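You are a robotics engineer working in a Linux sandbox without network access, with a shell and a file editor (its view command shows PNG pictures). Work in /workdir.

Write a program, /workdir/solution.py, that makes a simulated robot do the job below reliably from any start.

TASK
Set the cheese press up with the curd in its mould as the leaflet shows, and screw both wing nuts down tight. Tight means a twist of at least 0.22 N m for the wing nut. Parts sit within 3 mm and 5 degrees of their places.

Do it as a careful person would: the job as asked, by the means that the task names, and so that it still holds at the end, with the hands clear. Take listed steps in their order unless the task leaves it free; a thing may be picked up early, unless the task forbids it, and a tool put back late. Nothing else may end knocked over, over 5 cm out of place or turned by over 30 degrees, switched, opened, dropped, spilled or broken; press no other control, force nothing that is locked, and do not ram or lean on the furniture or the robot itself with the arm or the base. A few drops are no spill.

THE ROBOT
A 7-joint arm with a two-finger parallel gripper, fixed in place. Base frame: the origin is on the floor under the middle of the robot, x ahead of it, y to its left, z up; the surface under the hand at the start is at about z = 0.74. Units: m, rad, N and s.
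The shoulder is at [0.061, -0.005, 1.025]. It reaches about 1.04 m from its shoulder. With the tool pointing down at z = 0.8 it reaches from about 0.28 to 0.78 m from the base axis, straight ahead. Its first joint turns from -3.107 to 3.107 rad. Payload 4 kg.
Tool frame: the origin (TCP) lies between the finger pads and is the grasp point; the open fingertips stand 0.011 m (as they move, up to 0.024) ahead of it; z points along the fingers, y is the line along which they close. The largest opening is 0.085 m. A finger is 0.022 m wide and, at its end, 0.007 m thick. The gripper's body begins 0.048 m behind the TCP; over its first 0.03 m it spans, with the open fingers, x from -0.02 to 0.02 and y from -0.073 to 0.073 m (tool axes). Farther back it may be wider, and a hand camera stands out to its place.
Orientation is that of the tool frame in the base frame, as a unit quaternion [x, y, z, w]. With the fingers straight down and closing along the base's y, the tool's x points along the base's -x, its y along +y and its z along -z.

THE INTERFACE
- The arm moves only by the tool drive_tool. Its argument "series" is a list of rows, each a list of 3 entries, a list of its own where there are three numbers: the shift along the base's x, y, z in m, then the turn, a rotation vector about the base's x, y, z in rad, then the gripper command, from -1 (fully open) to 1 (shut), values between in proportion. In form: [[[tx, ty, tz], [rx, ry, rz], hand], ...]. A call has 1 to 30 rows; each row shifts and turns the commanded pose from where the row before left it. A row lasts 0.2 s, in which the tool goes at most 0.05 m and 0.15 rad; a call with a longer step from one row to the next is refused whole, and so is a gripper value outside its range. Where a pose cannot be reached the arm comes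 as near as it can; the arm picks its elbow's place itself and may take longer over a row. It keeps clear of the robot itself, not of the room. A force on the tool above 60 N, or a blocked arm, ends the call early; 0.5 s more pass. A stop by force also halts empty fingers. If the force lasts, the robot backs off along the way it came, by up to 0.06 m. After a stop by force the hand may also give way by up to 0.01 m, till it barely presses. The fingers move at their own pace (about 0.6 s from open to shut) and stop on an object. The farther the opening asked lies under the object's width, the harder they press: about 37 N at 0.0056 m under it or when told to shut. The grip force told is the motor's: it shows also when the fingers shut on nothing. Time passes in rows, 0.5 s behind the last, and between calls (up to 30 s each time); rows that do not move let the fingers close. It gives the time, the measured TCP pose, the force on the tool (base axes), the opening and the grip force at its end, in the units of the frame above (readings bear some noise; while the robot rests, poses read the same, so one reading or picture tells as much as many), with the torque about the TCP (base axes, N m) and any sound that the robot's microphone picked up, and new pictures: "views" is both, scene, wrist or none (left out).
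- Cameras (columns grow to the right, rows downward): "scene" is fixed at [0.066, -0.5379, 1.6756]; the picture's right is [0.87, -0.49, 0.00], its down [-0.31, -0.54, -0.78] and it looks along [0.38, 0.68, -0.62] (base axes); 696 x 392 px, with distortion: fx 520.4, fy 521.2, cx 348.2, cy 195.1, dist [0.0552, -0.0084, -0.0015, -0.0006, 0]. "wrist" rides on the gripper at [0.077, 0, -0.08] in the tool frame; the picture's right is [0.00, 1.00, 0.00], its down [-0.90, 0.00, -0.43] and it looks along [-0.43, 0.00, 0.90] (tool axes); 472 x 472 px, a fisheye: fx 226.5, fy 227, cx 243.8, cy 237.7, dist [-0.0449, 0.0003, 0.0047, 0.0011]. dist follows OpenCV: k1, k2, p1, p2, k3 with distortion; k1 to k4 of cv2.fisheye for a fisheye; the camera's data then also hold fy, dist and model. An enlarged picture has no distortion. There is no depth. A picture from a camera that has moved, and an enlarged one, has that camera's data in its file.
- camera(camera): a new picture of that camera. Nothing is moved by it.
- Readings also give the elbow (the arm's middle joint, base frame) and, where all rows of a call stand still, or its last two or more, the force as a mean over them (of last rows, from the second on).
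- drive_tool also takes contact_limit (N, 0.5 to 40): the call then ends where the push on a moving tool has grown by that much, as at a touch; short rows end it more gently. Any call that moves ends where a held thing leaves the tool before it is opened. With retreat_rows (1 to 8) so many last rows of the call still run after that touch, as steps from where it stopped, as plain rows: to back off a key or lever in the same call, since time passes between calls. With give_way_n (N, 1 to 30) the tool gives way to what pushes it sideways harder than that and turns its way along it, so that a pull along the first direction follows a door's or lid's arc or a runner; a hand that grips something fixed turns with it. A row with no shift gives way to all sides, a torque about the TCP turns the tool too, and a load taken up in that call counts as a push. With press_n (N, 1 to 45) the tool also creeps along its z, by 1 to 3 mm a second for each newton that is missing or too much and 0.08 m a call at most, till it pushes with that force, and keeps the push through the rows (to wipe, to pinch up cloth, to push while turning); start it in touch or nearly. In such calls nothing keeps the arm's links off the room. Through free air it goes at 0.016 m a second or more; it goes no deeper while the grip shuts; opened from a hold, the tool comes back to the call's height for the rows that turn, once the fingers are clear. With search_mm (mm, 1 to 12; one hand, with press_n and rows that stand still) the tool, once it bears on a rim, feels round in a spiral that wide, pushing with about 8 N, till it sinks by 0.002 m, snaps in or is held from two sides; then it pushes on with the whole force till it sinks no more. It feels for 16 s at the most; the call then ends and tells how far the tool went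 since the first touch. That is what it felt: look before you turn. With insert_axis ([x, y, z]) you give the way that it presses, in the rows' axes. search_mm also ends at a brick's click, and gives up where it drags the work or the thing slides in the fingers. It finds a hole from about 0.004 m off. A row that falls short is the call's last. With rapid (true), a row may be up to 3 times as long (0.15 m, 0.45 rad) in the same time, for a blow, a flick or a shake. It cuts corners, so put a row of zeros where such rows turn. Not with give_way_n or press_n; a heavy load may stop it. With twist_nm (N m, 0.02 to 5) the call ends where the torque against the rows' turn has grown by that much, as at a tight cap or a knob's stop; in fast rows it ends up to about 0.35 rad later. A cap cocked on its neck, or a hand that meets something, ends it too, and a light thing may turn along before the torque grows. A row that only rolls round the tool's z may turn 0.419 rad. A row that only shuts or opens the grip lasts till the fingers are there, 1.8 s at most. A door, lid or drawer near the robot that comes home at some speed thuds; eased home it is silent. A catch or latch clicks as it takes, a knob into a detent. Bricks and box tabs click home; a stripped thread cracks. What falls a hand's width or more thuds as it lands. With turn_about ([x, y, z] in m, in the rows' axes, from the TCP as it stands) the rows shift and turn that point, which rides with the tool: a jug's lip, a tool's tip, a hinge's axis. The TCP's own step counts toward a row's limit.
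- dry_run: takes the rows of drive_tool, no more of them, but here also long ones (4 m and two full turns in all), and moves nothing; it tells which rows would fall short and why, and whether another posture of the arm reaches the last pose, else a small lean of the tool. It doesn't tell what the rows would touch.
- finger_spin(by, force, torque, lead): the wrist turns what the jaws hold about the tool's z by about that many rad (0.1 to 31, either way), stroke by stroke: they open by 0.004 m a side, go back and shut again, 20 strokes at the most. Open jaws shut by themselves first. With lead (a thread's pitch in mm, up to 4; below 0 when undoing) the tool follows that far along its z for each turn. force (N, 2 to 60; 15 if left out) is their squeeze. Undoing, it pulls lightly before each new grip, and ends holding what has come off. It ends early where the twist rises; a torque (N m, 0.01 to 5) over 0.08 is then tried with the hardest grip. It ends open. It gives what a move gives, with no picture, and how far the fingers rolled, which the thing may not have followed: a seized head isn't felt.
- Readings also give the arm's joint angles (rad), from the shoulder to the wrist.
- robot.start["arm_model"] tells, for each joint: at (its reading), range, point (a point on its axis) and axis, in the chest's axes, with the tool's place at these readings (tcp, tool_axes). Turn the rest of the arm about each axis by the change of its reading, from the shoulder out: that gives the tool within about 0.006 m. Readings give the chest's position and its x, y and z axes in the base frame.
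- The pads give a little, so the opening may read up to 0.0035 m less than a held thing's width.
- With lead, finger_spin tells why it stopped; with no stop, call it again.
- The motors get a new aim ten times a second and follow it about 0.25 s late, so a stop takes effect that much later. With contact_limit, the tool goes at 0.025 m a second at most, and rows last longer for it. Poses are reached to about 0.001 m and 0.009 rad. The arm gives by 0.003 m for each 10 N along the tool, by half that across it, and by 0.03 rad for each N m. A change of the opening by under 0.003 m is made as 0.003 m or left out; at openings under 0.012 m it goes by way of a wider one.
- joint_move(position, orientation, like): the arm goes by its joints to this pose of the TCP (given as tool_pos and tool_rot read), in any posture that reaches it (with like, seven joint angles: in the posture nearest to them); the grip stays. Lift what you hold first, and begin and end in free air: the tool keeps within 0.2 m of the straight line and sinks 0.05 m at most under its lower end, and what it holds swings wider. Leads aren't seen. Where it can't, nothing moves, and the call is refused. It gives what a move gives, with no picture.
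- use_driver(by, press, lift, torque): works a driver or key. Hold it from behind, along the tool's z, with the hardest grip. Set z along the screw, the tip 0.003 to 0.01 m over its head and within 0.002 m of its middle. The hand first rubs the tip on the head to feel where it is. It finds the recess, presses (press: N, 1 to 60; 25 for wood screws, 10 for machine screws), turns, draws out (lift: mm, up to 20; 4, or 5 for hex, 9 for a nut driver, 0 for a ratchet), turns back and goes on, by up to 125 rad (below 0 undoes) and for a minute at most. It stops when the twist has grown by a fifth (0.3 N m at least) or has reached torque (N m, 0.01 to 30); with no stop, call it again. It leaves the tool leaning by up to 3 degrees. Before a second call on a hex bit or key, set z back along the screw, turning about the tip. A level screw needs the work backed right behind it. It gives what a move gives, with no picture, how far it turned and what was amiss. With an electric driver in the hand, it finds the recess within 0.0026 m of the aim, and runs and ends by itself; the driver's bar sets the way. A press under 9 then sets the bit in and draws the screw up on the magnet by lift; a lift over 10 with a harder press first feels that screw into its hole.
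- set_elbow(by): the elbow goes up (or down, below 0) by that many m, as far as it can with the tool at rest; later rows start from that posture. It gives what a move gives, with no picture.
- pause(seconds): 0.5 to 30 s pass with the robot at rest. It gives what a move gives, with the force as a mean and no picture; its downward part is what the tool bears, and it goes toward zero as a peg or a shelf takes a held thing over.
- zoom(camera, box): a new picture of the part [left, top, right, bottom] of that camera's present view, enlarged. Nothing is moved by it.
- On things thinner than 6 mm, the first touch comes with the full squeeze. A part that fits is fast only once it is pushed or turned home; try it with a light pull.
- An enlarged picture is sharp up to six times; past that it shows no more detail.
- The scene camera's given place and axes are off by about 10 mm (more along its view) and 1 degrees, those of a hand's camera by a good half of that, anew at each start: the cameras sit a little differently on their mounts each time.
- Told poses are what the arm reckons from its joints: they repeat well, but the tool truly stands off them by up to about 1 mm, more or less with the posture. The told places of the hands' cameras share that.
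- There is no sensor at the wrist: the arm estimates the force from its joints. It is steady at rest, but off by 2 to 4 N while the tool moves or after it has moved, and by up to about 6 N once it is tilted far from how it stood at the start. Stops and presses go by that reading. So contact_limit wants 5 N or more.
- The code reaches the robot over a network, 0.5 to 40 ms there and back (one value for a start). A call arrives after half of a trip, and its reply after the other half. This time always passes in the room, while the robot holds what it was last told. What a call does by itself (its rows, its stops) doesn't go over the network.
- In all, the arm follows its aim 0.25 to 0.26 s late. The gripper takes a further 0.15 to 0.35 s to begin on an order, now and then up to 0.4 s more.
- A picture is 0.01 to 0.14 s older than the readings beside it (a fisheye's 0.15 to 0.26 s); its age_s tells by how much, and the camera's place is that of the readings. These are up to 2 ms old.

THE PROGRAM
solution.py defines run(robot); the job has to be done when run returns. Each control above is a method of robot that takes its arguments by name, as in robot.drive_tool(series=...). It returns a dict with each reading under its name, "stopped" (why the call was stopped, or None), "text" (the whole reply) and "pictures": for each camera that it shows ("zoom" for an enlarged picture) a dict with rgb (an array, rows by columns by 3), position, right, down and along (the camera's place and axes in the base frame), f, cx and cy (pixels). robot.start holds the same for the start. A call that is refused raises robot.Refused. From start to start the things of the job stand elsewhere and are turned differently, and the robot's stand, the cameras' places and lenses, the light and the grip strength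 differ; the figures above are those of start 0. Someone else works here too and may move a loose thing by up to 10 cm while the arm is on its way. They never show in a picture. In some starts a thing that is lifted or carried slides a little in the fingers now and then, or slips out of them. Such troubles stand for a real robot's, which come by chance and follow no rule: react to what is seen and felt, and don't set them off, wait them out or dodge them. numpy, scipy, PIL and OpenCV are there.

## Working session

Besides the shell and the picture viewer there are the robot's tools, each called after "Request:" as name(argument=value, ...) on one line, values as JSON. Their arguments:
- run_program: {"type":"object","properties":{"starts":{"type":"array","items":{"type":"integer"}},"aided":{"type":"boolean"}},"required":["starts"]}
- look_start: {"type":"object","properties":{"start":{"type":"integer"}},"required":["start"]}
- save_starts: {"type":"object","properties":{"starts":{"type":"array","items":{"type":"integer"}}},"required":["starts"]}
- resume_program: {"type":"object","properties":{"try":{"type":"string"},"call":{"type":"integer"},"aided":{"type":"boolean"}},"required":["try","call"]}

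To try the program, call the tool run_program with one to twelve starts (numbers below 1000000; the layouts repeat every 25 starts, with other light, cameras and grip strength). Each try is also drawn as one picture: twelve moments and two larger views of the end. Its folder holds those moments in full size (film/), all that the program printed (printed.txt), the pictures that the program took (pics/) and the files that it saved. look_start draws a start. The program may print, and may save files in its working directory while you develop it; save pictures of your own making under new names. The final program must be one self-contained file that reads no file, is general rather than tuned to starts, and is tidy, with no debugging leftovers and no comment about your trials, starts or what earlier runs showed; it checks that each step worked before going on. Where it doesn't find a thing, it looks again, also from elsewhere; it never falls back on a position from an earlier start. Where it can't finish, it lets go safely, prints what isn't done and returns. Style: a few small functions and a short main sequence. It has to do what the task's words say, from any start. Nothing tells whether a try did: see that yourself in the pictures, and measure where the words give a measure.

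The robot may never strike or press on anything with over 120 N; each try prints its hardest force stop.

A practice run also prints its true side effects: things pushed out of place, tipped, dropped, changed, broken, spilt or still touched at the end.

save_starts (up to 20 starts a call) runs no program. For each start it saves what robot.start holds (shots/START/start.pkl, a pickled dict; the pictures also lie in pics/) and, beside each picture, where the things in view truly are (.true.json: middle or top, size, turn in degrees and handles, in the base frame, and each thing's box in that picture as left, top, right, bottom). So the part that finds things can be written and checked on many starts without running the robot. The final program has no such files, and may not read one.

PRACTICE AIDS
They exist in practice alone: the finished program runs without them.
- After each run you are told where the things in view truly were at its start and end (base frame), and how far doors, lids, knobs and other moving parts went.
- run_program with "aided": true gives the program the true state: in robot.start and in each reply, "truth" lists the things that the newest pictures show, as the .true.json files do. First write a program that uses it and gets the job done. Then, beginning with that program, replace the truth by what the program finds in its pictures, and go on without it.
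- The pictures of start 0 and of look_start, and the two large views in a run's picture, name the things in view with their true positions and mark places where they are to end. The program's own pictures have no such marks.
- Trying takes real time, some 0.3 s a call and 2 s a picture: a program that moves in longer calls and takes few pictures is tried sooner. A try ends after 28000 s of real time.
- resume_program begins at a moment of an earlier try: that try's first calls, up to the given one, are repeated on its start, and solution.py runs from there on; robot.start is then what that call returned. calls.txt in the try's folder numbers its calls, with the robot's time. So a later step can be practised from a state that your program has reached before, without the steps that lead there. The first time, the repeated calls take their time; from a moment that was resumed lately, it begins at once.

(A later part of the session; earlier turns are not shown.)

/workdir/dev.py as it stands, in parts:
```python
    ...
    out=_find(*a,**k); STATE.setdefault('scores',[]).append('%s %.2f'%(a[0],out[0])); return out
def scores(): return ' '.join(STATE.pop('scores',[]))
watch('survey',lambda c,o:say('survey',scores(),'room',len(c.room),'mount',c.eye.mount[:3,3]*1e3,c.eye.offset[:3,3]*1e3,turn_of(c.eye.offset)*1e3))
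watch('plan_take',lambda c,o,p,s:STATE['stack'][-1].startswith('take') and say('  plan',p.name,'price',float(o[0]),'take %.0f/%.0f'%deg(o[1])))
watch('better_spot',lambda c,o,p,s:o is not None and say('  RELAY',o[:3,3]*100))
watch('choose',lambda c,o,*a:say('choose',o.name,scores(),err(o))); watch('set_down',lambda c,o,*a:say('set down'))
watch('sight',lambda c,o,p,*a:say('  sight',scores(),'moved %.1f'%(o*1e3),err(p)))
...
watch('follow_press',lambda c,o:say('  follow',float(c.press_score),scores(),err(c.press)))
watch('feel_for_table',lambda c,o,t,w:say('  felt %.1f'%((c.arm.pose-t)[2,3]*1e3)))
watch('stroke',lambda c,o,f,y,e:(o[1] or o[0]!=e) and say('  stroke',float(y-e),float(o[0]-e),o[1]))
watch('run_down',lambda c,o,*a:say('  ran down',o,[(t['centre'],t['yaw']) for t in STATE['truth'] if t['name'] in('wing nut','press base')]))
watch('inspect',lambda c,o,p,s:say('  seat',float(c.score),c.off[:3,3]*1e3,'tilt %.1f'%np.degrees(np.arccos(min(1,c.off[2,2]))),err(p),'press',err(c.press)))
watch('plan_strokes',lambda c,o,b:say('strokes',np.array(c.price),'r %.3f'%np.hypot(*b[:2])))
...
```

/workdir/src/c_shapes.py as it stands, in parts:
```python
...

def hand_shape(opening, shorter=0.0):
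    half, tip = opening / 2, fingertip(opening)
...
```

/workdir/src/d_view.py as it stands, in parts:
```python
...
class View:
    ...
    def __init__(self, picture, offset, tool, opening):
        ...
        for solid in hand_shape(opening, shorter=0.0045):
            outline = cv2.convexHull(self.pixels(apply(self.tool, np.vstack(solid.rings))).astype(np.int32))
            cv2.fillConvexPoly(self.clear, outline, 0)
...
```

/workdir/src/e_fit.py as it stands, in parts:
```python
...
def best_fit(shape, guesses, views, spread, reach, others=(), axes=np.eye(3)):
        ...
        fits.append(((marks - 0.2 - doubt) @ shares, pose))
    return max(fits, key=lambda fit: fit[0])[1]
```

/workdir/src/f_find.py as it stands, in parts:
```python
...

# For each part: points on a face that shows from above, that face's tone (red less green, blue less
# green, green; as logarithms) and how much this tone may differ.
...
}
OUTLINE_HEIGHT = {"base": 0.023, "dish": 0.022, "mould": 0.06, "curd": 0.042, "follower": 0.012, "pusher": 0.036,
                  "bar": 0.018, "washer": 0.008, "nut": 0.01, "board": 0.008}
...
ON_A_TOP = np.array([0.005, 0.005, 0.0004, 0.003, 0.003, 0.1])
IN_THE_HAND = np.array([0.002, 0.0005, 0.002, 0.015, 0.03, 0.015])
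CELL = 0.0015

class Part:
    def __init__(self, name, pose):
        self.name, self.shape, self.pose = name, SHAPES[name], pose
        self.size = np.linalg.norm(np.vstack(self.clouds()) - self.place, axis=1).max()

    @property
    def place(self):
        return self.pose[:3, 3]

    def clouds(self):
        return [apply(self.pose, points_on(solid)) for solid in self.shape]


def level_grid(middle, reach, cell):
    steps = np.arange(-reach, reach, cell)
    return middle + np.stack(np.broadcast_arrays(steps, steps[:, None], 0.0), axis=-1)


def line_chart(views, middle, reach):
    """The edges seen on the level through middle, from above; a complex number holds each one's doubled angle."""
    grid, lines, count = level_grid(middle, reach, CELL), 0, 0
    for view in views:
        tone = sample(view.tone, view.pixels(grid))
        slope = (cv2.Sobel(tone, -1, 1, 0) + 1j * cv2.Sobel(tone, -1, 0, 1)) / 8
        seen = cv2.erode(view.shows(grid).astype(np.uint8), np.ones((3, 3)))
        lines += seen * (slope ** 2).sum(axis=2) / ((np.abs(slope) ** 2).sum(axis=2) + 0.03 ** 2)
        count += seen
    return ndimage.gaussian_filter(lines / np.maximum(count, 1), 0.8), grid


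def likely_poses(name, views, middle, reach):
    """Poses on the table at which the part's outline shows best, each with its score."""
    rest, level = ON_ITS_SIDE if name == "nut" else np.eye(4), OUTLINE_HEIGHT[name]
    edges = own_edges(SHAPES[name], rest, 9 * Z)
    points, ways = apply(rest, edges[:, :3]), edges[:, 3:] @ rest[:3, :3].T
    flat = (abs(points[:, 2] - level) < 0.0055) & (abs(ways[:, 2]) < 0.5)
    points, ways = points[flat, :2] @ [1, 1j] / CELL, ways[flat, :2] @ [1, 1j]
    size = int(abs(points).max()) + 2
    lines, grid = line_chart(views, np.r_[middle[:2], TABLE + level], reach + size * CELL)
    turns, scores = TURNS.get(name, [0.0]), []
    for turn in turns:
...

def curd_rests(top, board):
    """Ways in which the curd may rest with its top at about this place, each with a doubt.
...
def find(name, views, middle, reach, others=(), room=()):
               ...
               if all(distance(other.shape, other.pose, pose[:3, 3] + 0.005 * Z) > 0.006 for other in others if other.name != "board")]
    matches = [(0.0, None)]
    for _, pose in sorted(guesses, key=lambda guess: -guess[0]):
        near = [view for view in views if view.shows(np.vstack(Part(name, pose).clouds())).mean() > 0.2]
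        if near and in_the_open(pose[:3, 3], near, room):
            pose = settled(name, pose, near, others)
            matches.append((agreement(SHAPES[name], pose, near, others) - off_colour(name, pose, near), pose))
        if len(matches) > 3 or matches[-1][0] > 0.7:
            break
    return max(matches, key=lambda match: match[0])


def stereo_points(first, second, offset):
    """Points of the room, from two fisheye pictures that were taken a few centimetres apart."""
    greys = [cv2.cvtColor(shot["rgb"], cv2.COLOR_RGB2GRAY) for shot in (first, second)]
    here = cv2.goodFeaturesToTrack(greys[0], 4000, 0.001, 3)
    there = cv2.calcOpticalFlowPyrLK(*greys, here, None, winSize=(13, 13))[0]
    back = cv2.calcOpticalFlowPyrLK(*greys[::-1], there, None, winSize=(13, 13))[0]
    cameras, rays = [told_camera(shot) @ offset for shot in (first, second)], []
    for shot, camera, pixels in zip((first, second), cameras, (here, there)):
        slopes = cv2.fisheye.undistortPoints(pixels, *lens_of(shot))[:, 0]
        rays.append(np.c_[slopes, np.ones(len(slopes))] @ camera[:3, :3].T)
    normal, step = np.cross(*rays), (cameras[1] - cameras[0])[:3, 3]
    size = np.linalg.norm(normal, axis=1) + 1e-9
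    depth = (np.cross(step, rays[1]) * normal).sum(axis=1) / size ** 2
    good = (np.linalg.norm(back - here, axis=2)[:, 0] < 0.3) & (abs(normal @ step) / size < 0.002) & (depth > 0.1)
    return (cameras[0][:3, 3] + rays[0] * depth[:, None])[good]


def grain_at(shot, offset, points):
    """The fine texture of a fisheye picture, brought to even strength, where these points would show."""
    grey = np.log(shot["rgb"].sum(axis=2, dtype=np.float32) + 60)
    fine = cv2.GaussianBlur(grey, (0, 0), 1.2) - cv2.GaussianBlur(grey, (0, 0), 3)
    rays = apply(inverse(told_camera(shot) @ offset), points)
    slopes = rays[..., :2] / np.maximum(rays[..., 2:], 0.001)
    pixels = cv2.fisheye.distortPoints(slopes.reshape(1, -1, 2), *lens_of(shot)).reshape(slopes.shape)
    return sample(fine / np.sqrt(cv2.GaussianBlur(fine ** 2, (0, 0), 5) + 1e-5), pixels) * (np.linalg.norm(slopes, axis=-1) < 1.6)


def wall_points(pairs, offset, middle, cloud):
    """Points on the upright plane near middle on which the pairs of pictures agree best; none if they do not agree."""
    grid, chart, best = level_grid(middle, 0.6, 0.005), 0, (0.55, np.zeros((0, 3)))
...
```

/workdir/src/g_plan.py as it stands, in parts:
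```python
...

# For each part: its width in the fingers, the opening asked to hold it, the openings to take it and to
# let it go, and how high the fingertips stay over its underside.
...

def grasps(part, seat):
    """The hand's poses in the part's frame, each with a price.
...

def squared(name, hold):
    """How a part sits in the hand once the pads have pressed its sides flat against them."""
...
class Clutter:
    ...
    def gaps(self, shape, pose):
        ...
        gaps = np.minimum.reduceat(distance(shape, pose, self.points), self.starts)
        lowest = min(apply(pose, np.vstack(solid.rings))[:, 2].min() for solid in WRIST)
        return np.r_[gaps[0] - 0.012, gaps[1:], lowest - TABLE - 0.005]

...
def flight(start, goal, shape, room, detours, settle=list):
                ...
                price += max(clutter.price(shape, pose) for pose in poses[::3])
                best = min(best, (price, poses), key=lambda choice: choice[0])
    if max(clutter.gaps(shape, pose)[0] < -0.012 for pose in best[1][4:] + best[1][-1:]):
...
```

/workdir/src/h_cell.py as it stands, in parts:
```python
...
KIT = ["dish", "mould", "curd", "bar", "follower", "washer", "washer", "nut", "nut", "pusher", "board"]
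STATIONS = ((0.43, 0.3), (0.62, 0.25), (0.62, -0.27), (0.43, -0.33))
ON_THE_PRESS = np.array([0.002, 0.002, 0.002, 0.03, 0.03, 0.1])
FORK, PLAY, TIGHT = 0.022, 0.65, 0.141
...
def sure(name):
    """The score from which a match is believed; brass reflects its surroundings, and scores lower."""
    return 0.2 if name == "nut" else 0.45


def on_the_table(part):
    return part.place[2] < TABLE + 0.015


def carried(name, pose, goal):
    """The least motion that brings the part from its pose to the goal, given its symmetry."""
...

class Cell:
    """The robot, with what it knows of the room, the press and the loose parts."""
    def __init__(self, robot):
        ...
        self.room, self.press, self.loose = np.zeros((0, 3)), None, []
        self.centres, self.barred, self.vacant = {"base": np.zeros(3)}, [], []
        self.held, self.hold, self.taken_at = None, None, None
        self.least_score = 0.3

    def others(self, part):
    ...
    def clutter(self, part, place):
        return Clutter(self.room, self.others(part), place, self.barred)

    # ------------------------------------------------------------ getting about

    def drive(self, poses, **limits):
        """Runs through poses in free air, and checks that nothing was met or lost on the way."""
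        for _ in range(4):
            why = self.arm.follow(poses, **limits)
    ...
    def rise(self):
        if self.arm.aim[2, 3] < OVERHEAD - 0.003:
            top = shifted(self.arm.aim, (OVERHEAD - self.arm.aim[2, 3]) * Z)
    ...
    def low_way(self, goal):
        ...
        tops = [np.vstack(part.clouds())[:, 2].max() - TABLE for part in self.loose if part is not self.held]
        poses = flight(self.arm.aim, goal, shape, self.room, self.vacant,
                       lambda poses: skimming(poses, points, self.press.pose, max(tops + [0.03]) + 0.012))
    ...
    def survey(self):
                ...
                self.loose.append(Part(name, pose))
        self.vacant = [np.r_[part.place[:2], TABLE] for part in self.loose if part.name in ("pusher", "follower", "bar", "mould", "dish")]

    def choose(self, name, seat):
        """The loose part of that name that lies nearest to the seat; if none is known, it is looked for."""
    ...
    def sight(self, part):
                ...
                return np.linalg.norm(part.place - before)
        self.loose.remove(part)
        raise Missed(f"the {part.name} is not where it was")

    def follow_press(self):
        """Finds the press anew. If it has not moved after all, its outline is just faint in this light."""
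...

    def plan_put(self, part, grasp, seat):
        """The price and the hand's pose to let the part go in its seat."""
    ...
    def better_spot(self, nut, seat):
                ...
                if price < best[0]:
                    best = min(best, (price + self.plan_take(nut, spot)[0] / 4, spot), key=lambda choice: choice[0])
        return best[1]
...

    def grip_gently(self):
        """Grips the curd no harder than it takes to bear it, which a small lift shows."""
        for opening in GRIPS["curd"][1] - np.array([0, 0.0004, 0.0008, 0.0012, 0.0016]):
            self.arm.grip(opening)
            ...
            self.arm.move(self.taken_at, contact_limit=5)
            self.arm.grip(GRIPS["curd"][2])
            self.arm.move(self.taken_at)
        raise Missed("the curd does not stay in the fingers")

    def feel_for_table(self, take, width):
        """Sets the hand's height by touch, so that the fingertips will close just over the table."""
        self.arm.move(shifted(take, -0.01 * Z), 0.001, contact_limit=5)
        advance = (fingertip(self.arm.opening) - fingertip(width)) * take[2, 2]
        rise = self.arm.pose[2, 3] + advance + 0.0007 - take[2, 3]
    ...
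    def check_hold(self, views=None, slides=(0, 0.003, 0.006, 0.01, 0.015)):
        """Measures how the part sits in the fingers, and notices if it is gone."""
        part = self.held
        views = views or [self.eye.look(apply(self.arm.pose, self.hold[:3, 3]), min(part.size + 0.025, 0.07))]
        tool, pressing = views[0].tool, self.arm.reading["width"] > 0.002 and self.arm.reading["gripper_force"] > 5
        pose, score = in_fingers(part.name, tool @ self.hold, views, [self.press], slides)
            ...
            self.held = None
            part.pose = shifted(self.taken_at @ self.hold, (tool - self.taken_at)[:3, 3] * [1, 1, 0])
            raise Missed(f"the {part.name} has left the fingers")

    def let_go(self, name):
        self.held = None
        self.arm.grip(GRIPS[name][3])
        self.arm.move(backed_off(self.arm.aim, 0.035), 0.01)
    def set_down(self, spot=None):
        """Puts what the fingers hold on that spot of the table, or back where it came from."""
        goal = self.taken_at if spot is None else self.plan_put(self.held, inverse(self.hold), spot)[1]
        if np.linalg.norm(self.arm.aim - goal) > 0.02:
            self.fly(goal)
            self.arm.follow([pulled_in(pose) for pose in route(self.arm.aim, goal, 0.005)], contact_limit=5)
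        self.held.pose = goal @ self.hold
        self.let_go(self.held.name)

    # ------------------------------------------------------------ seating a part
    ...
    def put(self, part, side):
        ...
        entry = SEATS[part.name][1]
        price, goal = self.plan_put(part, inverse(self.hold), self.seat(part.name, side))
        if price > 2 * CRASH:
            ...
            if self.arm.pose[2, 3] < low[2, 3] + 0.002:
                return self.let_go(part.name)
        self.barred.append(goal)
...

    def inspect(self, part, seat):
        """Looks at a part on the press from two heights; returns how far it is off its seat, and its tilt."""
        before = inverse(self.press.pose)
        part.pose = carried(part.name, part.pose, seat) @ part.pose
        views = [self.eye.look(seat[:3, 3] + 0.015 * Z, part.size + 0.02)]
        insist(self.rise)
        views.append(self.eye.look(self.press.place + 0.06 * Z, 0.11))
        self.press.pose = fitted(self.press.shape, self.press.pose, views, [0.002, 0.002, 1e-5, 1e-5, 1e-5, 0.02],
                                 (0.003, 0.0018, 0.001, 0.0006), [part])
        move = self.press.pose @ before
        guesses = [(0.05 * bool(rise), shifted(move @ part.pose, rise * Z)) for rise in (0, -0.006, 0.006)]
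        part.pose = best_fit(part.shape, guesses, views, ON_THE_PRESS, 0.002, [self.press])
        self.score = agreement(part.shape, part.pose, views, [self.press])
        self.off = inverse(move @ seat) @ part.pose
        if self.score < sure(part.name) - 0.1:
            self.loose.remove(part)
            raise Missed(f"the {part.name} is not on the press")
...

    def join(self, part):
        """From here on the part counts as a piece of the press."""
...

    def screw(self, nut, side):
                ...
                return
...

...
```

```bash
cd /workdir && cp -r src src_039b && cat > e40.py <<'EOF'
from ed import *
sub('src/a_base.py','import cv2\nimport numpy','from collections import namedtuple\n\nimport cv2\nimport numpy',
 'inverse = np.linalg.inv\n\n\n','''def least(choices):
    """The choice whose first entry, its price, is lowest."""
    return min(choices, key=lambda choice: choice[0])


def ranked(matches):
    """The matches by their first entry, the score, from the best down."""
    return sorted(matches, key=lambda match: -match[0])
''','ALL_ROUND = np.radians(np.arange(0, 360, 15))\n','ALL_ROUND = np.radians(np.arange(0, 360, 15))\ninverse = np.linalg.inv\n')
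sub('src/c_shapes.py','def hand_shape(','''def corners_of(prisms):
    return np.vstack([ring for prism in prisms for ring in prism.rings])


def over_the_table(pose, points):
    """How high the lowest of these points stands at that pose."""
    return apply(pose, points)[:, 2].min() - TABLE


def hand_shape(''')
sub('src/d_view.py','np.vstack(solid.rings)','corners_of([solid])')
sub('src/e_fit.py','return max(fits, key=lambda fit: fit[0])[1]','return ranked(fits)[0][1]')
between('src/f_find.py','# For each part: points on a face','OUTLINE_HEIGHT','''# For each part: points on a face that shows from above, that face's tone (tint, warmth and brightness)
# and how much this tone may differ.
WING_FACES = np.array([(x * side, y, z) for x, z in ((0.013, 0.011), (0.016, 0.017)) for y in (-0.002, 0.002) for side in (-1, 1)])
FACES = {
    "base": (circle(0.07, 0.022)[:, :3] * [1.25, 0.84, 1], (0.0, 0.11, 4.57), (0.07, 0.18, 0.5)),
    "dish": (circle(0.02, 0.005), (0.04, 0.23, 5.17), (0.07, 0.18, 0.4)),
    "mould": (circle(0.02, 0.06), (0.0, 0.36, 4.4), (0.08, 0.4, 0.9)),
    "curd": (circle(0.012, 0.037), (0.11, 0.37, 5.15), (0.06, 0.18, 0.45)),
    "follower": (circle(0.019, 0.012), (0.08, 0.64, 4.8), (0.07, 0.22, 0.5)),
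    "pusher": (circle(0.012, 0.036), (-0.07, 0.49, 4.45), (0.07, 0.24, 0.55)),
    "bar": (circle(0.01, 0.018), (0.09, 0.65, 4.87), (0.07, 0.22, 0.45)),
    "washer": (circle(0.009, 0.008), (-0.7, 0.9, 4.35), (0.28, 0.35, 0.6)),
    "nut": (WING_FACES, (0.5, 0.95, 4.95), (0.25, 0.6, 0.9)),
    "board": (circle(0.02, 0.008), (0.12, 0.73, 4.73), (0.07, 0.2, 0.4)),
}
TONES = np.array([[-1, 2, -1], [1, 0, -1], [0, 1, 0]])
''')
sub('src/f_find.py','''IN_THE_HAND =''','''ANYHOW = np.array([0.003, 0.003, 0.003, 0.15, 0.15, 0.15])
TWO_SIDED = ("mould", "curd", "pusher", "bar", "washer")
IN_THE_HAND =''')
between('src/f_find.py','class Part:','def curd_rests','''class Part:
    """A thing at a pose. One that does not rest on the table in its usual way keeps the views that showed how it lies."""

    def __init__(self, name, pose, views=()):
        self.name, self.shape, self.pose, self.views = name, SHAPES[name], pose, list(views)
        self.points = np.vstack([points_on(solid) for solid in self.shape])
        self.size, self.middle = np.linalg.norm(self.points, axis=1).max(), self.points[:, 2].max() / 2 * Z

    @property
    def place(self):
        return self.pose[:3, 3]

    def clouds(self):
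        return [apply(self.pose, points_on(solid)) for solid in self.shape]


def level_grid(middle, reach, cell):
    steps = np.arange(-reach, reach, cell)
    return middle + np.stack(np.broadcast_arrays(steps, steps[:, None], 0.0), axis=-1)


def line_chart(views, grid, blur):
    """The edges seen on a flat grid; a complex number holds each one's doubled angle."""
    lines, count = 0, 0
    for view in views:
        tone = sample(view.tone, view.pixels(grid))
        slope = (cv2.Sobel(tone, -1, 1, 0) + 1j * cv2.Sobel(tone, -1, 0, 1)) / 8
        seen = cv2.erode(view.shows(grid).astype(np.uint8), np.ones((3, 3)))
        lines += seen * (slope ** 2).sum(axis=2) / ((np.abs(slope) ** 2).sum(axis=2) + 0.03 ** 2)
        count += seen
    return ndimage.gaussian_filter(lines / np.maximum(count, 1), blur)


def stencil(points, ways):
    """An outline, as seen along z, in the form of a line chart."""
    points, angles = points[:, :2] @ [1, 1j] / CELL, (ways[:, :2] @ [1, 1j]) ** 2
    size = int(abs(points).max()) + 2
    kernel = np.zeros((2 * size + 1,) * 2, np.complex64)
    np.add.at(kernel, (np.rint(points.imag).astype(int) + size, np.rint(points.real).astype(int) + size), -angles)
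    return kernel / abs(angles).sum()


def peaks(lines, stencils, allowed):
    """The cells of the chart at which an outline shows best, from the best down: score, cell and the stencil's number."""
    halves, best, which = [half(lines).astype(np.float32) for half in (np.real, np.imag)], -1.0, 0
    for number, kernel in enumerate(stencils):
        score = cv2.filter2D(halves[0], -1, kernel.real) + cv2.filter2D(halves[1], -1, kernel.imag)
        best, which = np.maximum(best, score), np.where(score > best, number, which)
    return ranked((best[at], at, which[at]) for at in zip(*np.nonzero(allowed & (best == ndimage.maximum_filter(best, 11)))))


def likely_poses(name, views, middle, reach):
    """Poses on the table at which the part's outline shows best, each with its score."""
    rest, level = ON_ITS_SIDE if name == "nut" else np.eye(4), OUTLINE_HEIGHT[name]
    edges = own_edges(SHAPES[name], rest, 9 * Z)
    edges = edges[(abs(apply(rest, edges[:, :3])[:, 2] - level) < 0.0055) & (abs(edges[:, 3:] @ rest[2, :3]) < 0.5)]
    poses = [frame(turn=turn * Z) @ rest for turn in TURNS.get(name, [0.0])]
    stencils = [stencil(apply(pose, edges[:, :3]), edges[:, 3:] @ pose[:3, :3].T) for pose in poses]
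    grid = level_grid(np.r_[middle[:2], TABLE + level], reach + len(stencils[0]) * CELL / 2, CELL)
    found = peaks(line_chart(views, grid, 0.8), stencils, np.linalg.norm(grid[..., :2] - middle[:2], axis=2) < reach)
    return [(score, shifted(poses[number], grid[at] - level * Z)) for score, at, number in found[:40]]


def off_colour(name, pose, views):
    """How far the part's face is from its usual colour: about 0 for a match, up to 1."""
    face, usual, leeway = FACES[name]
    points = apply(pose, face[:, :3])
    tones = np.vstack([sample(view.tone, view.pixels(points))[view.shows(points)] for view in views])
    if not len(tones):
        return 0.3
    return min(1.0, 0.15 * (((np.median(tones @ TONES.T, axis=0) - usual) / leeway) ** 2).sum())


def match_score(name, pose, views, others):
    return agreement(SHAPES[name], pose, views, others) - off_colour(name, pose, views)


def showing(views, name, pose):
    """Those of the views that hold a fair share of the part."""
    points = apply(pose, Part(name, pose).points)
    return [view for view in views if view.shows(points).mean() > 0.2]


''')
between('src/f_find.py','''    matches = [(0.0, None)]''','def stereo_points','''    matches = [(0.0, None)]
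    for _, pose in ranked(guesses):
        near = showing(views, name, pose)
        if near and in_the_open(pose[:3, 3], near, room):
            pose = settled(name, pose, near, others)
            matches.append((match_score(name, pose, near, others), pose))
        if len(matches) > 3 or matches[-1][0] > 0.7:
            break
    return ranked(matches)[0]


def attitudes(part):
    """The part turned every way about its middle, and for each way its outline as an eye above it sees it."""
    poses, stencils = [], []
    for tilt in np.radians(np.arange(0, 91 if part.name in TWO_SIDED else 181, 22.5 if part.name in TURNS else 15)):
        for spin in np.radians(np.arange(0, 180, 36)) if part.name in TURNS and 0 < tilt < np.pi else [0]:
            tipped = frame(turn=tilt * X) @ frame(-part.middle, spin * Z)
            edges = own_edges(part.shape, tipped, 0.33 * Z)
            for turn in np.linspace(0, 2 * np.pi, 60 if part.name == "bar" else 24, endpoint=False):
                poses.append(frame(turn=turn * Z) @ tipped)
                points = apply(poses[-1], edges[:, :3])
                stencils.append(stencil(points / (1 - points[:, 2:] / 0.33), edges[:, 3:] @ poses[-1][:3, :3].T))
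    return poses, stencils


def glimpses(part, views, places):
    """Rough poses, in any attitude, at which single pictures seem to show the part near those places."""
    poses, stencils = attitudes(part)
    tile = level_grid(0 * Z, 0.07 + len(stencils[0]) * CELL / 2, CELL)
    for view, place in [(view, place) for view in views for place in places]:
        eye = view.camera[:3, 3]
        facing = frame(place, swing(Z, eye - place))
        grid = apply(facing, tile)
        allowed = view.shows(grid) & (np.linalg.norm(tile, axis=2) < 0.07)
        if allowed.sum() > 1000:
            for score, at, number in peaks(line_chart([view], grid, 1.0), stencils, allowed)[:6]:
                spot = eye + (grid[at] - eye) * (place[2] - eye[2]) / (grid[at][2] - eye[2])
                pose = shifted(facing, spot - place) @ poses[number]
                yield score - off_colour(part.name, pose, [view]) / 2, pose, view


def in_depth(part, pose, view, views, others):
    """The pose that one picture shows, moved along its line of sight until the other pictures agree."""
    pose = fitted(part.shape, pose, [view], ANYHOW, (0.003, 0.0015), others)
    ray = apply(pose, part.middle) - view.camera[:3, 3]
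    return ranked((agreement(part.shape, trial, views), trial)
                  for trial in (shifted(pose, share * ray) for share in np.arange(-0.12, 0.12, 0.008)))[0][1]


def unsupported(part, pose, others):
    """How far the part would float in the air, or reach into the table or another part."""
    points = apply(pose, part.points)
    return abs(min([points[:, 2].min() - TABLE] + [distance(other.shape, other.pose, points).min() for other in others]))


def right_way_up(part, pose):
    """A part with two like ends is taken to have its top upward or, if it lies, toward the robot."""
    if part.name in TWO_SIDED and pose[:3, 2] @ (Z - 0.3 * heading(bearing(pose[:3, 3]))) < 0:
        return pose @ frame(2 * part.middle, np.pi * X)
    return pose


def find_fallen(name, views, places, seat, others):
    """The best match for a part that may lie anyhow near those places, or have fallen into its seat; with its score."""
    part, tried, matches = Part(name, seat), [], []
    guesses = [frame(turn=0 * Z) @ seat @ frame(turn=spin * Z) for spin in (ALL_ROUND[:12:2] if name == "nut" else [0])]
    for _, pose, view in ranked(glimpses(part, views, places)):
        if len(tried) < 14 and sum(np.linalg.norm(pose[:3, 3] - place) < part.size for place in tried) < 4:
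            tried.append(pose[:3, 3])
            guesses.append(in_depth(part, pose, view, views, others))
    for pose in guesses:
        near = showing(views, name, pose)
        if near:
            pose = right_way_up(part, best_fit(part.shape, [(0, pose)], near, ANYHOW, 0.003, others))
            doubt = 0.15 * (len(near) == 1) + 50 * max(0.0, unsupported(part, pose, others) - 0.002)
            matches.append((match_score(name, pose, near, others) - doubt, pose))
    return ranked(matches + [(0.0, None)])[0]


''')
sub('src/f_find.py','frame(turn=0 * Z) @ seat','seat')
EOF
python3 e40.py && cat t5.py t25.py | head -80; cat mont.py
```

```text
"""offline plan check on logged surveys"""
from lib import *
class R: start=dict(tool_pos=[.4,0,1],tool_rot=[0,1,0,0],pictures=dict(wrist=dict(position=[0,0,0],right=X,down=Y,along=Z)))
def deg(T): return '%.0f/%.0f'%(np.degrees(np.arccos(-T[2,2])),np.degrees(wrap(lean_and_yaw(T)[1]-bearing(T[:3,3]))))
def cell_of(f):
    g=f.replace('log.pkl','cell.pkl')
    if not os.path.exists(g):
        D=pickle.load(open(f,'rb')); e=[e for e in D['log'] if e['stack'][0]!='survey'][0]
        pickle.dump((D['room'],e['press'][0],e['loose']),open(g,'wb'))
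    room,P,loose=pickle.load(open(g,'rb'))
    c=Cell(R); c.press=Part('base',P); c.loose=[Part(k,P) for k,P in loose]; c.room=room
    c.vacant=[np.r_[p.place[:2],TABLE] for p in c.loose if p.name in ("pusher", "follower", "bar", "mould", "dish")]
    return c
def way(c,p,take,seat):
    c.held,c.hold,c.arm.aim,c.arm.opening=p,squared(p.name,inverse(take)@p.pose),take,GRIPS[p.name][1]
    put=c.plan_put(p,inverse(c.hold),seat)[1]; t=time.time()
    try: W=c.low_way(put)
    except Missed as m: return str(m)
    finally: c.held=None
    cl=Clutter(c.room,[],put[:3,3]); sh=hand_shape(c.arm.opening)+WRIST
    return '[%d rows, st %.1f room %.0f first z %.0f]'%(len(W),max(map(strain,W)),1e3*min(cl.gaps(sh,w)[0] for w in W),1e3*np.percentile([w[2,3]-TABLE for w in W],30))
def go(f):
    c=cell_of(f); out=[]
    for name,side in STEPS:
        seat=c.seat(name,side); p=c.choose(name,seat); price,take=c.plan_take(p,seat); txt='%s %.1f'%(name[:2],price)
        if name=='nut':
            spot=c.better_spot(p,seat)
            if spot is not None:
                pr,tk=c.plan_take(p,spot); txt+=' relay(%.1f %s)'%(pr,way(c,p,tk,spot)); p.pose=spot; price,take=c.plan_take(p,seat); txt+=' %.1f'%price
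        if name in('nut','bar'): txt+=' %s'%(deg(take))
        txt+=way(c,p,take,seat)
        out.append(txt); p.pose=seat; c.join(p)
    return '%s | '%f[5:16]+' '.join(out)
if __name__=='__main__':
    from multiprocessing import Pool
    F=sorted(glob.glob('runs/038*/log.pkl'))+[f'runs/037_start{s}/log.pkl' for s in(51,52,78,55)]
    with Pool(2) as P:
        for r in P.imap(go,F): print(r.replace(' rows,','r').replace('first z ','z'),flush=True)
from lib import *
ims=[]
for run,n,name in (('039_start31',104,'mould'),('038_start36',None,'nut'),('039_start35',595,'nut'),('038_start35',None,'curd')):
    L=getlog(run); C=[e for e in L if e['stack'][-1].startswith('choose') and (n is None or e['n']<=n)][-4:]
    T=[t for e in C for t in e['truth'] if NAMES.get(t['name'])==name and t['tilt'] not in(0,90) or name=='mould'==NAMES.get(t['name'])][0]; print(run,[e['n'] for e in C],T)
    for e in C:
        v=view_of(e); c=v.pixels(np.array([T['centre']]))[0]
        ims.append(cv2.resize(cv2.getRectSubPix(v.raw['rgb'][...,::-1].copy(),(130,130),(float(c[0]),float(c[1]))),(260,260),interpolation=cv2.INTER_CUBIC))
mont(ims,4,'pics/m.png')
import sys, cv2, numpy as np
def mont(files, cols, out, scale=1.0):
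    ims=[cv2.imread(f) if isinstance(f,str) else f for f in files]
    if scale!=1: ims=[cv2.resize(i,None,fx=scale,fy=scale,interpolation=cv2.INTER_AREA if scale<1 else cv2.INTER_CUBIC) for i in ims]
    h=max(i.shape[0] for i in ims); w=max(i.shape[1] for i in ims)
    rows=(len(ims)+cols-1)//cols
    M=np.zeros((rows*h,cols*w,3),np.uint8)
    for k,i in enumerate(ims):
        M[k//cols*h:k//cols*h+i.shape[0],k%cols*w:k%cols*w+i.shape[1]]=i
    cv2.imwrite(out,M)
if __name__=='__main__':
    mont(sys.argv[4:],int(sys.argv[2]),sys.argv[1],float(sys.argv[3]))
```

```bash
cd /workdir && cat > e41.py <<'EOF'
from ed import *
between('src/g_plan.py','# For each part: its width','OVERHEAD','''# A grip: the width between the fingers, the opening asked to hold it, the openings to take it and to let it
# go, and how high the fingertips stay over the part's underside.
Grip = namedtuple("Grip", "width tight wide free height")
GRIPS = {
    "dish": Grip(0.004, 0.0, 0.03, 0.02, None),
    "mould": Grip(0.057, 0.052, 0.077, 0.07, 0.038),
    "curd": Grip(0.047, 0.0445, 0.07, 0.06, 0.024),
    "follower": Grip(0.018, 0.01, 0.04, 0.026, 0.016),
    "pusher": Grip(0.04, 0.032, 0.06, 0.052, 0.02),
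    "bar": Grip(0.03, 0.022, 0.05, 0.042, 0.003),
    "washer": Grip(0.025, 0.017, 0.045, 0.036, 0.0015),
    "nut": Grip(0.0414, 0.033, 0.06, 0.054, 0.0015),
    "disc": Grip(0.0502, 0.043, 0.07, 0.062, None),
    "boss": Grip(0.0175, 0.01, 0.035, 0.028, None),
}
# Where a fallen part can be taken from any side: the grip, its height on the part's axis and its turn about that.
RESCUES = {
    "mould": [("mould", 0.031, 0)],
    "curd": [("curd", 0.019, 0)],
    "follower": [("disc", 0.006, 0), ("follower", 0.027, 0)],
    "pusher": [("pusher", 0.018, 0)],
    "washer": [("washer", 0.004, 0)],
    "nut": [("nut", 0.016, np.pi / 2), ("boss", 0.006, 0)],
}
''')
between('src/g_plan.py','def grasps(','def squared','''def on_the_table(pose):
    return pose[2, 3] < TABLE + 0.015


def grasps(name, pose, seat):
    """The hand's poses in the part's frame, each with a price and a grip.

    A lying nut that is to be stood up is gripped so that the camera will then be on top of the hand.
    """
    grip = GRIPS[name]
    if name == "dish":
        rim = frame([0, 0.0525, 0.022], -0.45 * X) @ frame(0.011 * Z)
        return [(0, rim @ hand_pose(0 * Z, yaw), grip) for yaw in (0, np.pi)]
    pitches, frames = [0, 8, 16, 24, 32, 40, -10, -20], [np.eye(4)]
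    if name == "nut" and pose[2, 2] > 0.7:
        frames = [frame(0.008 * Z, np.pi / 2 * Z)]
    elif name == "nut":
        frames = [inverse(ON_ITS_SIDE) @ frame(-0.0157 * Y, yaw * Z) for yaw in (-np.pi / 2, np.pi / 2)]
        if seat[2, 2] > 0.7:
            pitches, frames = [0, -12, -24, -36], frames[:1]
    upright = [(4 * pitch ** 2 - 2 * min(pitch, 0) * (name != "nut"), own @ pitched_grasp(grip.width, grip.height, pitch), grip)
               for pitch in np.radians(pitches) for own in frames]
    rolls = (-0.17, 0.17, -0.3, 0.3) if name == "bar" else ()
    return upright + [(price + 3 + 50 * roll ** 2, frame(0.015 * abs(roll) * Z, roll * X) @ grasp, grip)
                      for roll in rolls for price, grasp, _ in upright[:3]]


def rescue_grasps(name):
    """Grasps from all sides, with the fingertips more or less far past the part's axis."""
    return [(5 - 400 * depth, hand_pose(height * Z, turn, lean_toward(turn, pitch)) @ frame((depth - fingertip(GRIPS[grip].width)) * Z),
             GRIPS[grip]) for grip, height, turn in RESCUES.get(name, []) for depth in (0.009, 0.005, 0.002) for pitch in wrap(ALL_ROUND)]


def eased(pose, points):
    """The hand's pose, leaning no more than the table has room for, and so low that these points of it just touch."""
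    yaw = np.arctan2(pose[0, 1], -pose[1, 1])
    pitch = np.clip(np.arctan2(pose[:3, 2] @ heading(yaw), -pose[2, 2]), -0.45, 0.95)
    pose = hand_pose(pose[:3, 3], yaw, lean_toward(yaw, pitch))
    return shifted(pose, -over_the_table(pose, points) * Z)


''')
sub('src/g_plan.py','''        lowest = min(apply(pose, np.vstack(solid.rings))[:, 2].min() for solid in WRIST)
        return np.r_[gaps[0] - 0.012, gaps[1:], lowest - TABLE - 0.005]''','''        return np.r_[gaps[0] - 0.012, gaps[1:], over_the_table(pose, corners_of(WRIST)) - 0.005]''',
'best = min(best, (price, poses), key=lambda choice: choice[0])','best = least([best, (price, poses)])')

f='src/h_cell.py'
sub(f,'''STATIONS = ((0.43, 0.3), (0.62, 0.25), (0.62, -0.27), (0.43, -0.33))
''','''STATIONS = [(0.43, 0.3), (0.62, 0.25), (0.62, -0.27), (0.43, -0.33)]
MORE_STATIONS = [(0.38, 0.0), (0.52, 0.08), (0.64, -0.06)]
''','return 0.2 if name == "nut" else 0.45','return 0.3 if name == "nut" else 0.45',
'''def on_the_table(part):
    return part.place[2] < TABLE + 0.015


''','','''class Cell:''','''def sits(part, seat):
    """Whether the part is in its seat. Inside the mould there is some play, and little shows of the curd."""
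    off, turn = part.place - seat[:3, 3], np.linalg.norm(turn_of(carried(part.name, part.pose, seat)))
    aside = 0.006 if SEATS[part.name][2] == "mould" else 0.003
    high, askew = (0.012, 0.2) if part.name == "curd" else (0.004, 0.1)
    return np.hypot(*off[:2]) < aside and off[2] < high and turn < askew


class Cell:''',
'''        self.centres, self.barred, self.vacant = {"base": np.zeros(3)}, [], []
        self.held, self.hold, self.taken_at = None, None, None
        self.least_score = 0.3
''','''        self.steps, self.centres, self.barred, self.places = list(STEPS), {"base": np.zeros(3)}, [], []
        self.held, self.hold, self.grip, self.taken_at = None, None, None, None
        self.least_score, self.searches = 0.3, 0
''','''        return Clutter(self.room, self.others(part), place, self.barred)
''','''        return Clutter(self.room, self.others(part), place, self.barred)

    def lost(self, part, how):
        """Forgets where the part is, so that it will be searched for; returns the mishap to raise."""
        self.loose.remove(part)
        return Missed(f"the {part.name} {how}")
''','self.room, self.vacant,','self.room, self.places,','self.vacant = [np.r_','self.places = [np.r_')
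between(f,'    def choose(','    def follow_press','''    def search(self, name, seat):
        """Looks all round, each time from other places, for a part that may have fallen or been moved."""
        self.searches += 1
        aside, views = [0.03, 0.06] * heading(2.4 * self.searches)[:2], []
        for station in STATIONS + MORE_STATIONS:
            try:
                views.append(self.overview(*(station + aside)))
            except Missed as miss:
                print(f"{miss}; looking from elsewhere")
        score, pose = find(name, views, self.press.place, 0.48, self.others(None), self.room)
        if score > 0.75:
            return Part(name, pose)
        places = [place for place in level_grid(self.press.place + 0.015 * Z, 0.45, 0.1).reshape(-1, 3) if in_the_open(place, views, self.room)]
        places += [apply(self.press.pose, [x, 0, height]) for x in (-0.05, 0.05) for height in (0.04, 0.09, 0.14)]
        odd_score, odd_pose = find_fallen(name, views, places, seat, self.others(None))
        if max(score, odd_score) < sure(name):
            raise Missed(f"no {name} is to be seen")
        return Part(name, pose) if score + 0.08 > odd_score else Part(name, odd_pose, views)

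    def choose(self, name, seat):
        """The part of that name to take next: a fallen one, else the one that lies nearest to the seat."""
        known = [part for part in self.loose if part.name == name]
        if len(known) < [step[0] for step in self.steps].count(name):
            known.append(self.search(name, seat))
            self.loose.append(known[-1])
        return min(known, key=lambda part: np.linalg.norm(part.place - seat[:3, 3]) - bool(part.views))

    def sight(self, part):
        """Looks for the part where it was, then round about; returns how far it is from there."""
        before, others = part.place, self.others(part)
        for reach in (0.015,) if part.views else (0.015, 0.13):
            view = self.eye.look(part.place + 0.01 * Z, part.size + reach)
            if part.views:
                pose = best_fit(part.shape, [(0, part.pose)], showing(part.views, part.name, part.pose) + [view], ANYHOW, 0.002, others)
                score = match_score(part.name, pose, [view], others)
            else:
                score, pose = find(part.name, [view], part.place, reach, others, self.room)
            if score > sure(part.name) * (0.7 if reach < 0.1 else 1):
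                part.pose = pose
                return np.linalg.norm(part.place - before)
        raise self.lost(part, "is not where it was")

''')
between(f,'    def plan_put(','    def grip_gently','''    def plan_put(self, part, grasp, grip, seat):
        """The price and the hand's pose to let the part go in its seat, or on a spot of the table."""
        clutter = self.clutter(part, seat[:3, 3])
        puts = [seat @ frame(turn=spin * Z) @ grasp for spin in spins_of(part.name, seat)]
        if not on_the_table(seat):
            return best_pose([shifted(put, 0.038 * (part.name == "curd") * Z) for put in puts], clutter, grip.free)
        points = np.vstack([apply(inverse(grasp), part.points), corners_of(hand_shape(grip.width))])
        price, put = best_pose([eased(put, points) for put in puts], clutter, grip.free)
        return price + 40 * (1 - (put @ inverse(grasp))[:3, 2] @ seat[:3, 2]), put

    def plan_take(self, part, seat, spot=None):
        """The price, the hand's pose and the grip to take the part, from where it is or from that spot, to its seat."""
        pose = part.pose if spot is None else spot
        clutter, best = self.clutter(part, pose[:3, 3]), (np.inf, None, None)
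        spins = [0, np.pi] if part.name in ("bar", "nut") else ALL_ROUND
        more = rescue_grasps(part.name) if part.views and on_the_table(seat) else []
        for price, grasp, grip in grasps(part.name, pose, seat) + more:
            fingers, takes = corners_of(hand_shape(grip.width)), [pose @ frame(turn=spin * Z) @ grasp for spin in spins]
            takes = [take for take in takes if take[2, 2] < -0.4 and over_the_table(take, fingers) > -0.0007]
            if takes and price < best[0]:
                take_price, take = best_pose(takes, clutter, grip.wide)
                if price + take_price < best[0]:
                    put_price = self.plan_put(part, inverse(squared(part.name, inverse(grasp))), grip, seat)[0]
                    best = least([best, (price + take_price + put_price, take, grip)])
        return best

    def better_spot(self, part, seat):
        """A free spot on the table from which a fallen part, or a nut that lies awkwardly, is easier to put on; or None."""
        rests = [[frame(turn=yaw * Z) @ ON_ITS_SIDE for yaw in ALL_ROUND[::2]]] if part.name == "nut" else []
        rests += [[frame(turn=yaw * Z) for yaw in (ALL_ROUND[:12:3] if part.name in TURNS else [0])]] if part.views else []
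        free = [place for place in self.places
                if all(distance(other.shape, other.pose, place + 0.005 * Z) > part.size + 0.005 for other in self.others(part))]
        best = (self.plan_take(part, seat)[0] - AWKWARD, None)
        for poses in rests:
            if free and best[0] > 1.5:
                spots = [shifted(pose, place) for place in free for pose in poses]
                price, spot = least((self.plan_take(part, seat, spot)[0], spot) for spot in spots)
                best = least([best, (price + self.plan_take(part, spot)[0] / 4, spot)])
        return best[1]

    def approach(self, part, seat):
        """Goes over the part and looks at it from far and from near; returns the hand's pose to grip it."""
        for height in (0.15, 0.03, 0.03, 0.03, 0.03):
            price, take, self.grip = self.plan_take(part, seat)
            if price > 2 * CRASH:
                raise self.lost(part, "cannot be got at")
            before, near = part.pose, shifted(backed_off(take), 0.03 * Z)
            self.arm.grip(self.grip.wide)
            if np.linalg.norm(self.arm.aim - near) > 0.1 or height > 0.1:
                self.fly(near)
            if self.sight(part) < 0.006:
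                pass
        raise Missed(f"the {part.name} does not stay in its place")

''')
between(f,'    def approach(','    def grip_gently','''    def aim_at(self, part, seat):
        """Plans the grasp and opens the fingers for it; returns the hand's pose."""
        price, take, self.grip = self.plan_take(part, seat)
        if price > 2 * CRASH:
            raise self.lost(part, "cannot be got at")
        self.arm.grip(self.grip.wide)
        return take

    def approach(self, part, seat):
        """Goes over the part and looks at it from far and from near; returns the hand's pose to grip it."""
        for _ in range(3):
            self.fly(self.aim_at(part, seat))
            if self.sight(part) < 0.015:
                break
        for _ in range(4):
            before, take = part.pose, self.aim_at(part, seat)
            near = shifted(backed_off(take), 0.03 * Z)
            if np.linalg.norm(self.arm.aim - near) > 0.1:
                self.fly(near)
            self.lower(near)
            if self.sight(part) < 0.006:
                return carried(part.name, before, part.pose) @ take
        raise Missed(f"the {part.name} does not stay in its place")

    def take(self, part, seat):
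        """Grips the part so that it can be put in that seat."""
        take = self.approach(part, seat)
        self.lower(backed_off(take, 0.02))
        self.arm.move(take, 0.003, contact_limit=7)
        if part.name in ("washer", "nut") and not part.views:
            self.feel_for_table(take)
        self.hold, self.taken_at = squared(part.name, inverse(self.arm.pose) @ part.pose), self.arm.pose
        if self.arm.grip(self.grip.tight) > self.grip.width + 0.007:
            self.let_go(self.grip.wide)
            raise self.lost(part, "is not what the fingers met")
        if part.name == "curd":
            self.grip_gently(part)
        self.held = part
        self.check_hold(slides=(0,))

''')
sub(f,'def grip_gently(self):','def grip_gently(self, curd):','GRIPS["curd"][1] -','self.grip.tight -','self.arm.grip(GRIPS["curd"][2])','self.arm.grip(self.grip.wide)',
'raise Missed("the curd does not stay in the fingers")','raise self.lost(curd, "does not stay in the fingers")',
'def feel_for_table(self, take, width):','def feel_for_table(self, take):','fingertip(width)) * take','fingertip(self.grip.width)) * take',
'''            part.pose = shifted(self.taken_at @ self.hold, (tool - self.taken_at)[:3, 3] * [1, 1, 0])
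            raise Missed(f"the {part.name} has left the fingers")''','''            raise self.lost(part, "has left the fingers")''',
'''    def let_go(self, name):
        self.held = None
        self.arm.grip(GRIPS[name][3])''','''    def let_go(self, opening):
        self.held = None
        self.arm.grip(opening)''',
'''        goal = self.taken_at if spot is None else self.plan_put(self.held, inverse(self.hold), spot)[1]
''','''        part = self.held
        goal = self.taken_at if spot is None else self.plan_put(part, inverse(self.hold), self.grip, spot)[1]
''','''        self.held.pose = goal @ self.hold
        self.let_go(self.held.name)
''','''        part.pose = goal @ self.hold
        if part.views:
            self.loose.remove(part)
        self.let_go(self.grip.free)
''','self.plan_put(part, inverse(self.hold), self.seat(part.name, side))','self.plan_put(part, inverse(self.hold), self.grip, self.seat(part.name, side))',
'return self.let_go(part.name)','return self.let_go(self.grip.free)')
between(f,'    def inspect(','    def join(','''    def inspect(self, part, seat):
        """Looks at a part on the press from two heights, and measures both."""
        before = inverse(self.press.pose)
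        part.pose = carried(part.name, part.pose, seat) @ part.pose
        part.views = [self.eye.look(seat[:3, 3] + 0.015 * Z, part.size + 0.02)]
        insist(self.rise)
        part.views.append(self.eye.look(self.press.place + 0.06 * Z, 0.11))
        self.press.pose = fitted(self.press.shape, self.press.pose, part.views, [0.002, 0.002, 1e-5, 1e-5, 1e-5, 0.02],
                                 (0.003, 0.0018, 0.001, 0.0006), [part])
        guesses = [(0.05 * bool(rise), shifted(self.press.pose @ before @ part.pose, rise * Z)) for rise in (0, -0.006, 0.006)]
        part.pose = best_fit(part.shape, guesses, part.views, ON_THE_PRESS, 0.002, [self.press])
        self.score = match_score(part.name, part.pose, part.views, [self.press])
        if self.score < 0.7 * sure(part.name):
            raise self.lost(part, "is not on the press")

''')
sub(f,'''        self.loose.remove(part)
        height = TIGHT''','''        self.loose.remove(part)
        self.steps.pop(0)
        height = TIGHT''')
between(f,'    def screw(','    def withdraw','''    def screw(self, nut, side):
        """Screws the nut down until it both holds firm and is seen to sit on its washer."""
        for _ in range(3):
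            firm = self.run_down(nut, side)
            self.inspect(nut, self.press.pose @ frame([side * POST_X, 0, TIGHT]))
            rise = nut.place[2] - TABLE - TIGHT
            if firm and rise < 0.0035:
                return
            if not firm and rise > 0.005:
                self.take(nut, self.seat("nut", side))
                raise Missed("the nut does not take the thread")
        raise Trouble("the nut does not get tight")

    # ------------------------------------------------------------ whole steps

    def fetch(self, name, seat):
        """Takes a part of that name, unless it has fallen into its seat. One that lies awkwardly is first laid otherwise."""
        for last in (False, False, False, True):
            part = self.choose(name, seat)
            if sits(part, seat):
                return part
            spot = None if last else self.better_spot(part, seat)
            if spot is None:
                self.take(part, seat)
                return part
            self.take(part, spot)
            self.set_down(spot)

    def install(self, name, side):
        """Brings one part to its place."""
        part = self.held or self.fetch(name, self.seat(name, side))
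        if self.held:
            self.put(part, side)
            self.inspect(part, self.seat(name, side))
            if not sits(part, self.seat(name, side)):
                raise self.lost(part, "does not sit right")
        if name == "nut":
            self.screw(part, side)
        self.join(part)

''')
sub(f,'for _ in range(8):','for _ in range(12):','''    cell, steps = Cell(robot), list(STEPS)''','''    cell = Cell(robot)''','''        while steps:
            insist(cell.install, *steps[0])
            steps.pop(0)
''','''        while cell.steps:
            insist(cell.install, *cell.steps[0])
''','for name, _ in steps)','for name, _ in cell.steps)',
'best = min(best, (price + self','best = min(best, (price + self') if 0 else sub(f,'for _ in range(8):','for _ in range(12):','''    cell, steps = Cell(robot), list(STEPS)''','''    cell = Cell(robot)''','''        while steps:
            insist(cell.install, *steps[0])
            steps.pop(0)
''','''        while cell.steps:
            insist(cell.install, *cell.steps[0])
''','for name, _ in steps)','for name, _ in cell.steps)')
sub('dev.py',"watch('inspect',lambda c,o,p,s:say('  seat',float(c.score),c.off[:3,3]*1e3,'tilt %.1f'%np.degrees(np.arccos(min(1,c.off[2,2]))),err(p),","watch('inspect',lambda c,o,p,s:say('  seat',float(c.score),float(off_colour(p.name,p.pose,p.views)),(p.place-s[:3,3])*1e3,err(p),",
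"lambda c,o,t,w:say('  felt","lambda c,o,t:say('  felt",
"watch('plan_take',lambda c,o,p,s:STATE['stack'][-1].startswith('take') and say('  plan',p.name,'price',float(o[0]),'take %.0f/%.0f'%deg(o[1])))",
"watch('plan_take',lambda c,o,p,*a:STATE['stack'][-1].startswith('take') and say('  plan',p.name,'price',float(o[0]),o[1] is not None and 'take %.0f/%.0f'%deg(o[1])+' w %.0f'%(o[2].width*1e3)))",
"def scores()","_fallen=find_fallen\ndef find_fallen(*a,**k):\n    t=time.process_time(); out=_fallen(*a,**k); STATE.setdefault('scores',[]).append('fallen %.2f (%.0f s)'%(out[0],time.process_time()-t)); return out\ndef scores()",
"watch('choose',","watch('search',lambda c,o,*a:say('FOUND',o.name,'odd' if o.views else 'usual',scores(),o.place*1e3,err(o)))\nwatch('choose',",
"RELAY',o[:3,3]*100)","RELAY',o[:3,3]*100,'up %.1f'%o[2,2])")
sub('L.sh',"RELAY","RELAY\\|FOUND")
EOF
python3 e41.py && ./mk.sh && cat > t30.py <<'EOF'
"""offline any-pose search on logged choose views: t30.py run:call:name ..."""
from lib import *
from ov2 import press_of
def case(a):
    run,n,name=a.split(':'); D=pickle.load(open(glob.glob(f'runs/{run}*/log.pkl')[0],'rb')); L=D['log']
    C=[e for e in L if e['stack'][-1].startswith(('choose','search')) and e['n']<=int(n)]
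    C=C[-7:] if C[-1]['stack'][-1].startswith('search') else C[-4:]
    views=[view_of(e) for e in C]; press=press_of(C[-1]); others=[press]+[Part(k,P) for k,P in C[-1]['loose']]
    T={tuple(t['centre']):t for e in C for t in e['truth'] if NAMES.get(t['name'])==name}
    t=time.process_time(); score,pose=find(name,views,press.place,.48,others,D['room']); t1=time.process_time()
    places = [place for place in level_grid(press.place + 0.015 * Z, 0.45, 0.1).reshape(-1, 3) if in_the_open(place, views, D['room'])]
    places += [apply(press.pose, [x, 0, height]) for x in (-0.05, 0.05) for height in (0.04, 0.09, 0.14)]
    s2,p2=find_fallen(name,views,places,press.pose@frame([(name in('nut','washer'))*POST_X,0,SEATS[name][0]]),others)
    out='%s usual %.2f odd %.2f (%.0f s, %.0f s) '%(a,score,s2,t1-t,time.process_time()-t1); ims=[]
    if p2 is not None:
        P=Part(name,p2); c=apply(p2,P.middle)
        out+='at %s tilt %.0f col %.2f uns %.1f truth %s'%(c*1e3,np.degrees(np.arccos(p2[2,2])),off_colour(name,p2,views),1e3*unsupported(P,p2,others),[((c-k)*1e3,t['tilt']) for k,t in T.items() if np.linalg.norm(c-k)<.03] or [(np.array(k),t['tilt']) for k,t in T.items()])
        for v in showing(views,name,p2)[:3]:
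            u=v.pixels(c[None])[0]*2; r=int(P.size*v.focal/np.linalg.norm(v.camera[:3,3]-c)*2.6)
            ims.append(cv2.resize(cv2.getRectSubPix(overlay(v,[(P.shape,p2)],others,2),(2*r,2*r),(float(u[0]),float(u[1]))),(240,240)))
    return out,ims
if __name__=='__main__':
    from multiprocessing import Pool
    I=[]
    with Pool(2) as P:
        for o,ims in P.imap(case,sys.argv[1:]): print(o,flush=True); I+=ims
    mont(I,6,'pics/m.png')
EOF
export OMP_NUM_THREADS=1; nproc; python3 t30.py 039_start31:104:mould 038_start36:722:nut 038_start35:233:curd 039_start35:595:nut
```

```text
1
039_start31:104:mould usual 0.23 odd 0.27 (1 s, 52 s) at [586.13 338.75 888.94] tilt 12 col 0.08 uns 2.2 truth [(array([0.45, 0.5 , 0.77]), 90)]
038_start36:722:nut usual 0.00 odd 0.00 (2 s, 170 s) 
038_start35:233:curd usual 0.00 odd 0.82 (2 s, 33 s) at [541.55 274.61 832.35] tilt 21 col 0.01 uns 0.7 truth [(array([ 0.55,  0.61, -1.65]), 23)]
039_start35:595:nut usual 0.67 odd 0.67 (2 s, 154 s) at [657.02 157.75 748.16] tilt 90 col 0.01 uns 0.6 truth [(array([0.02, 0.75, 0.16]), 90)]
```

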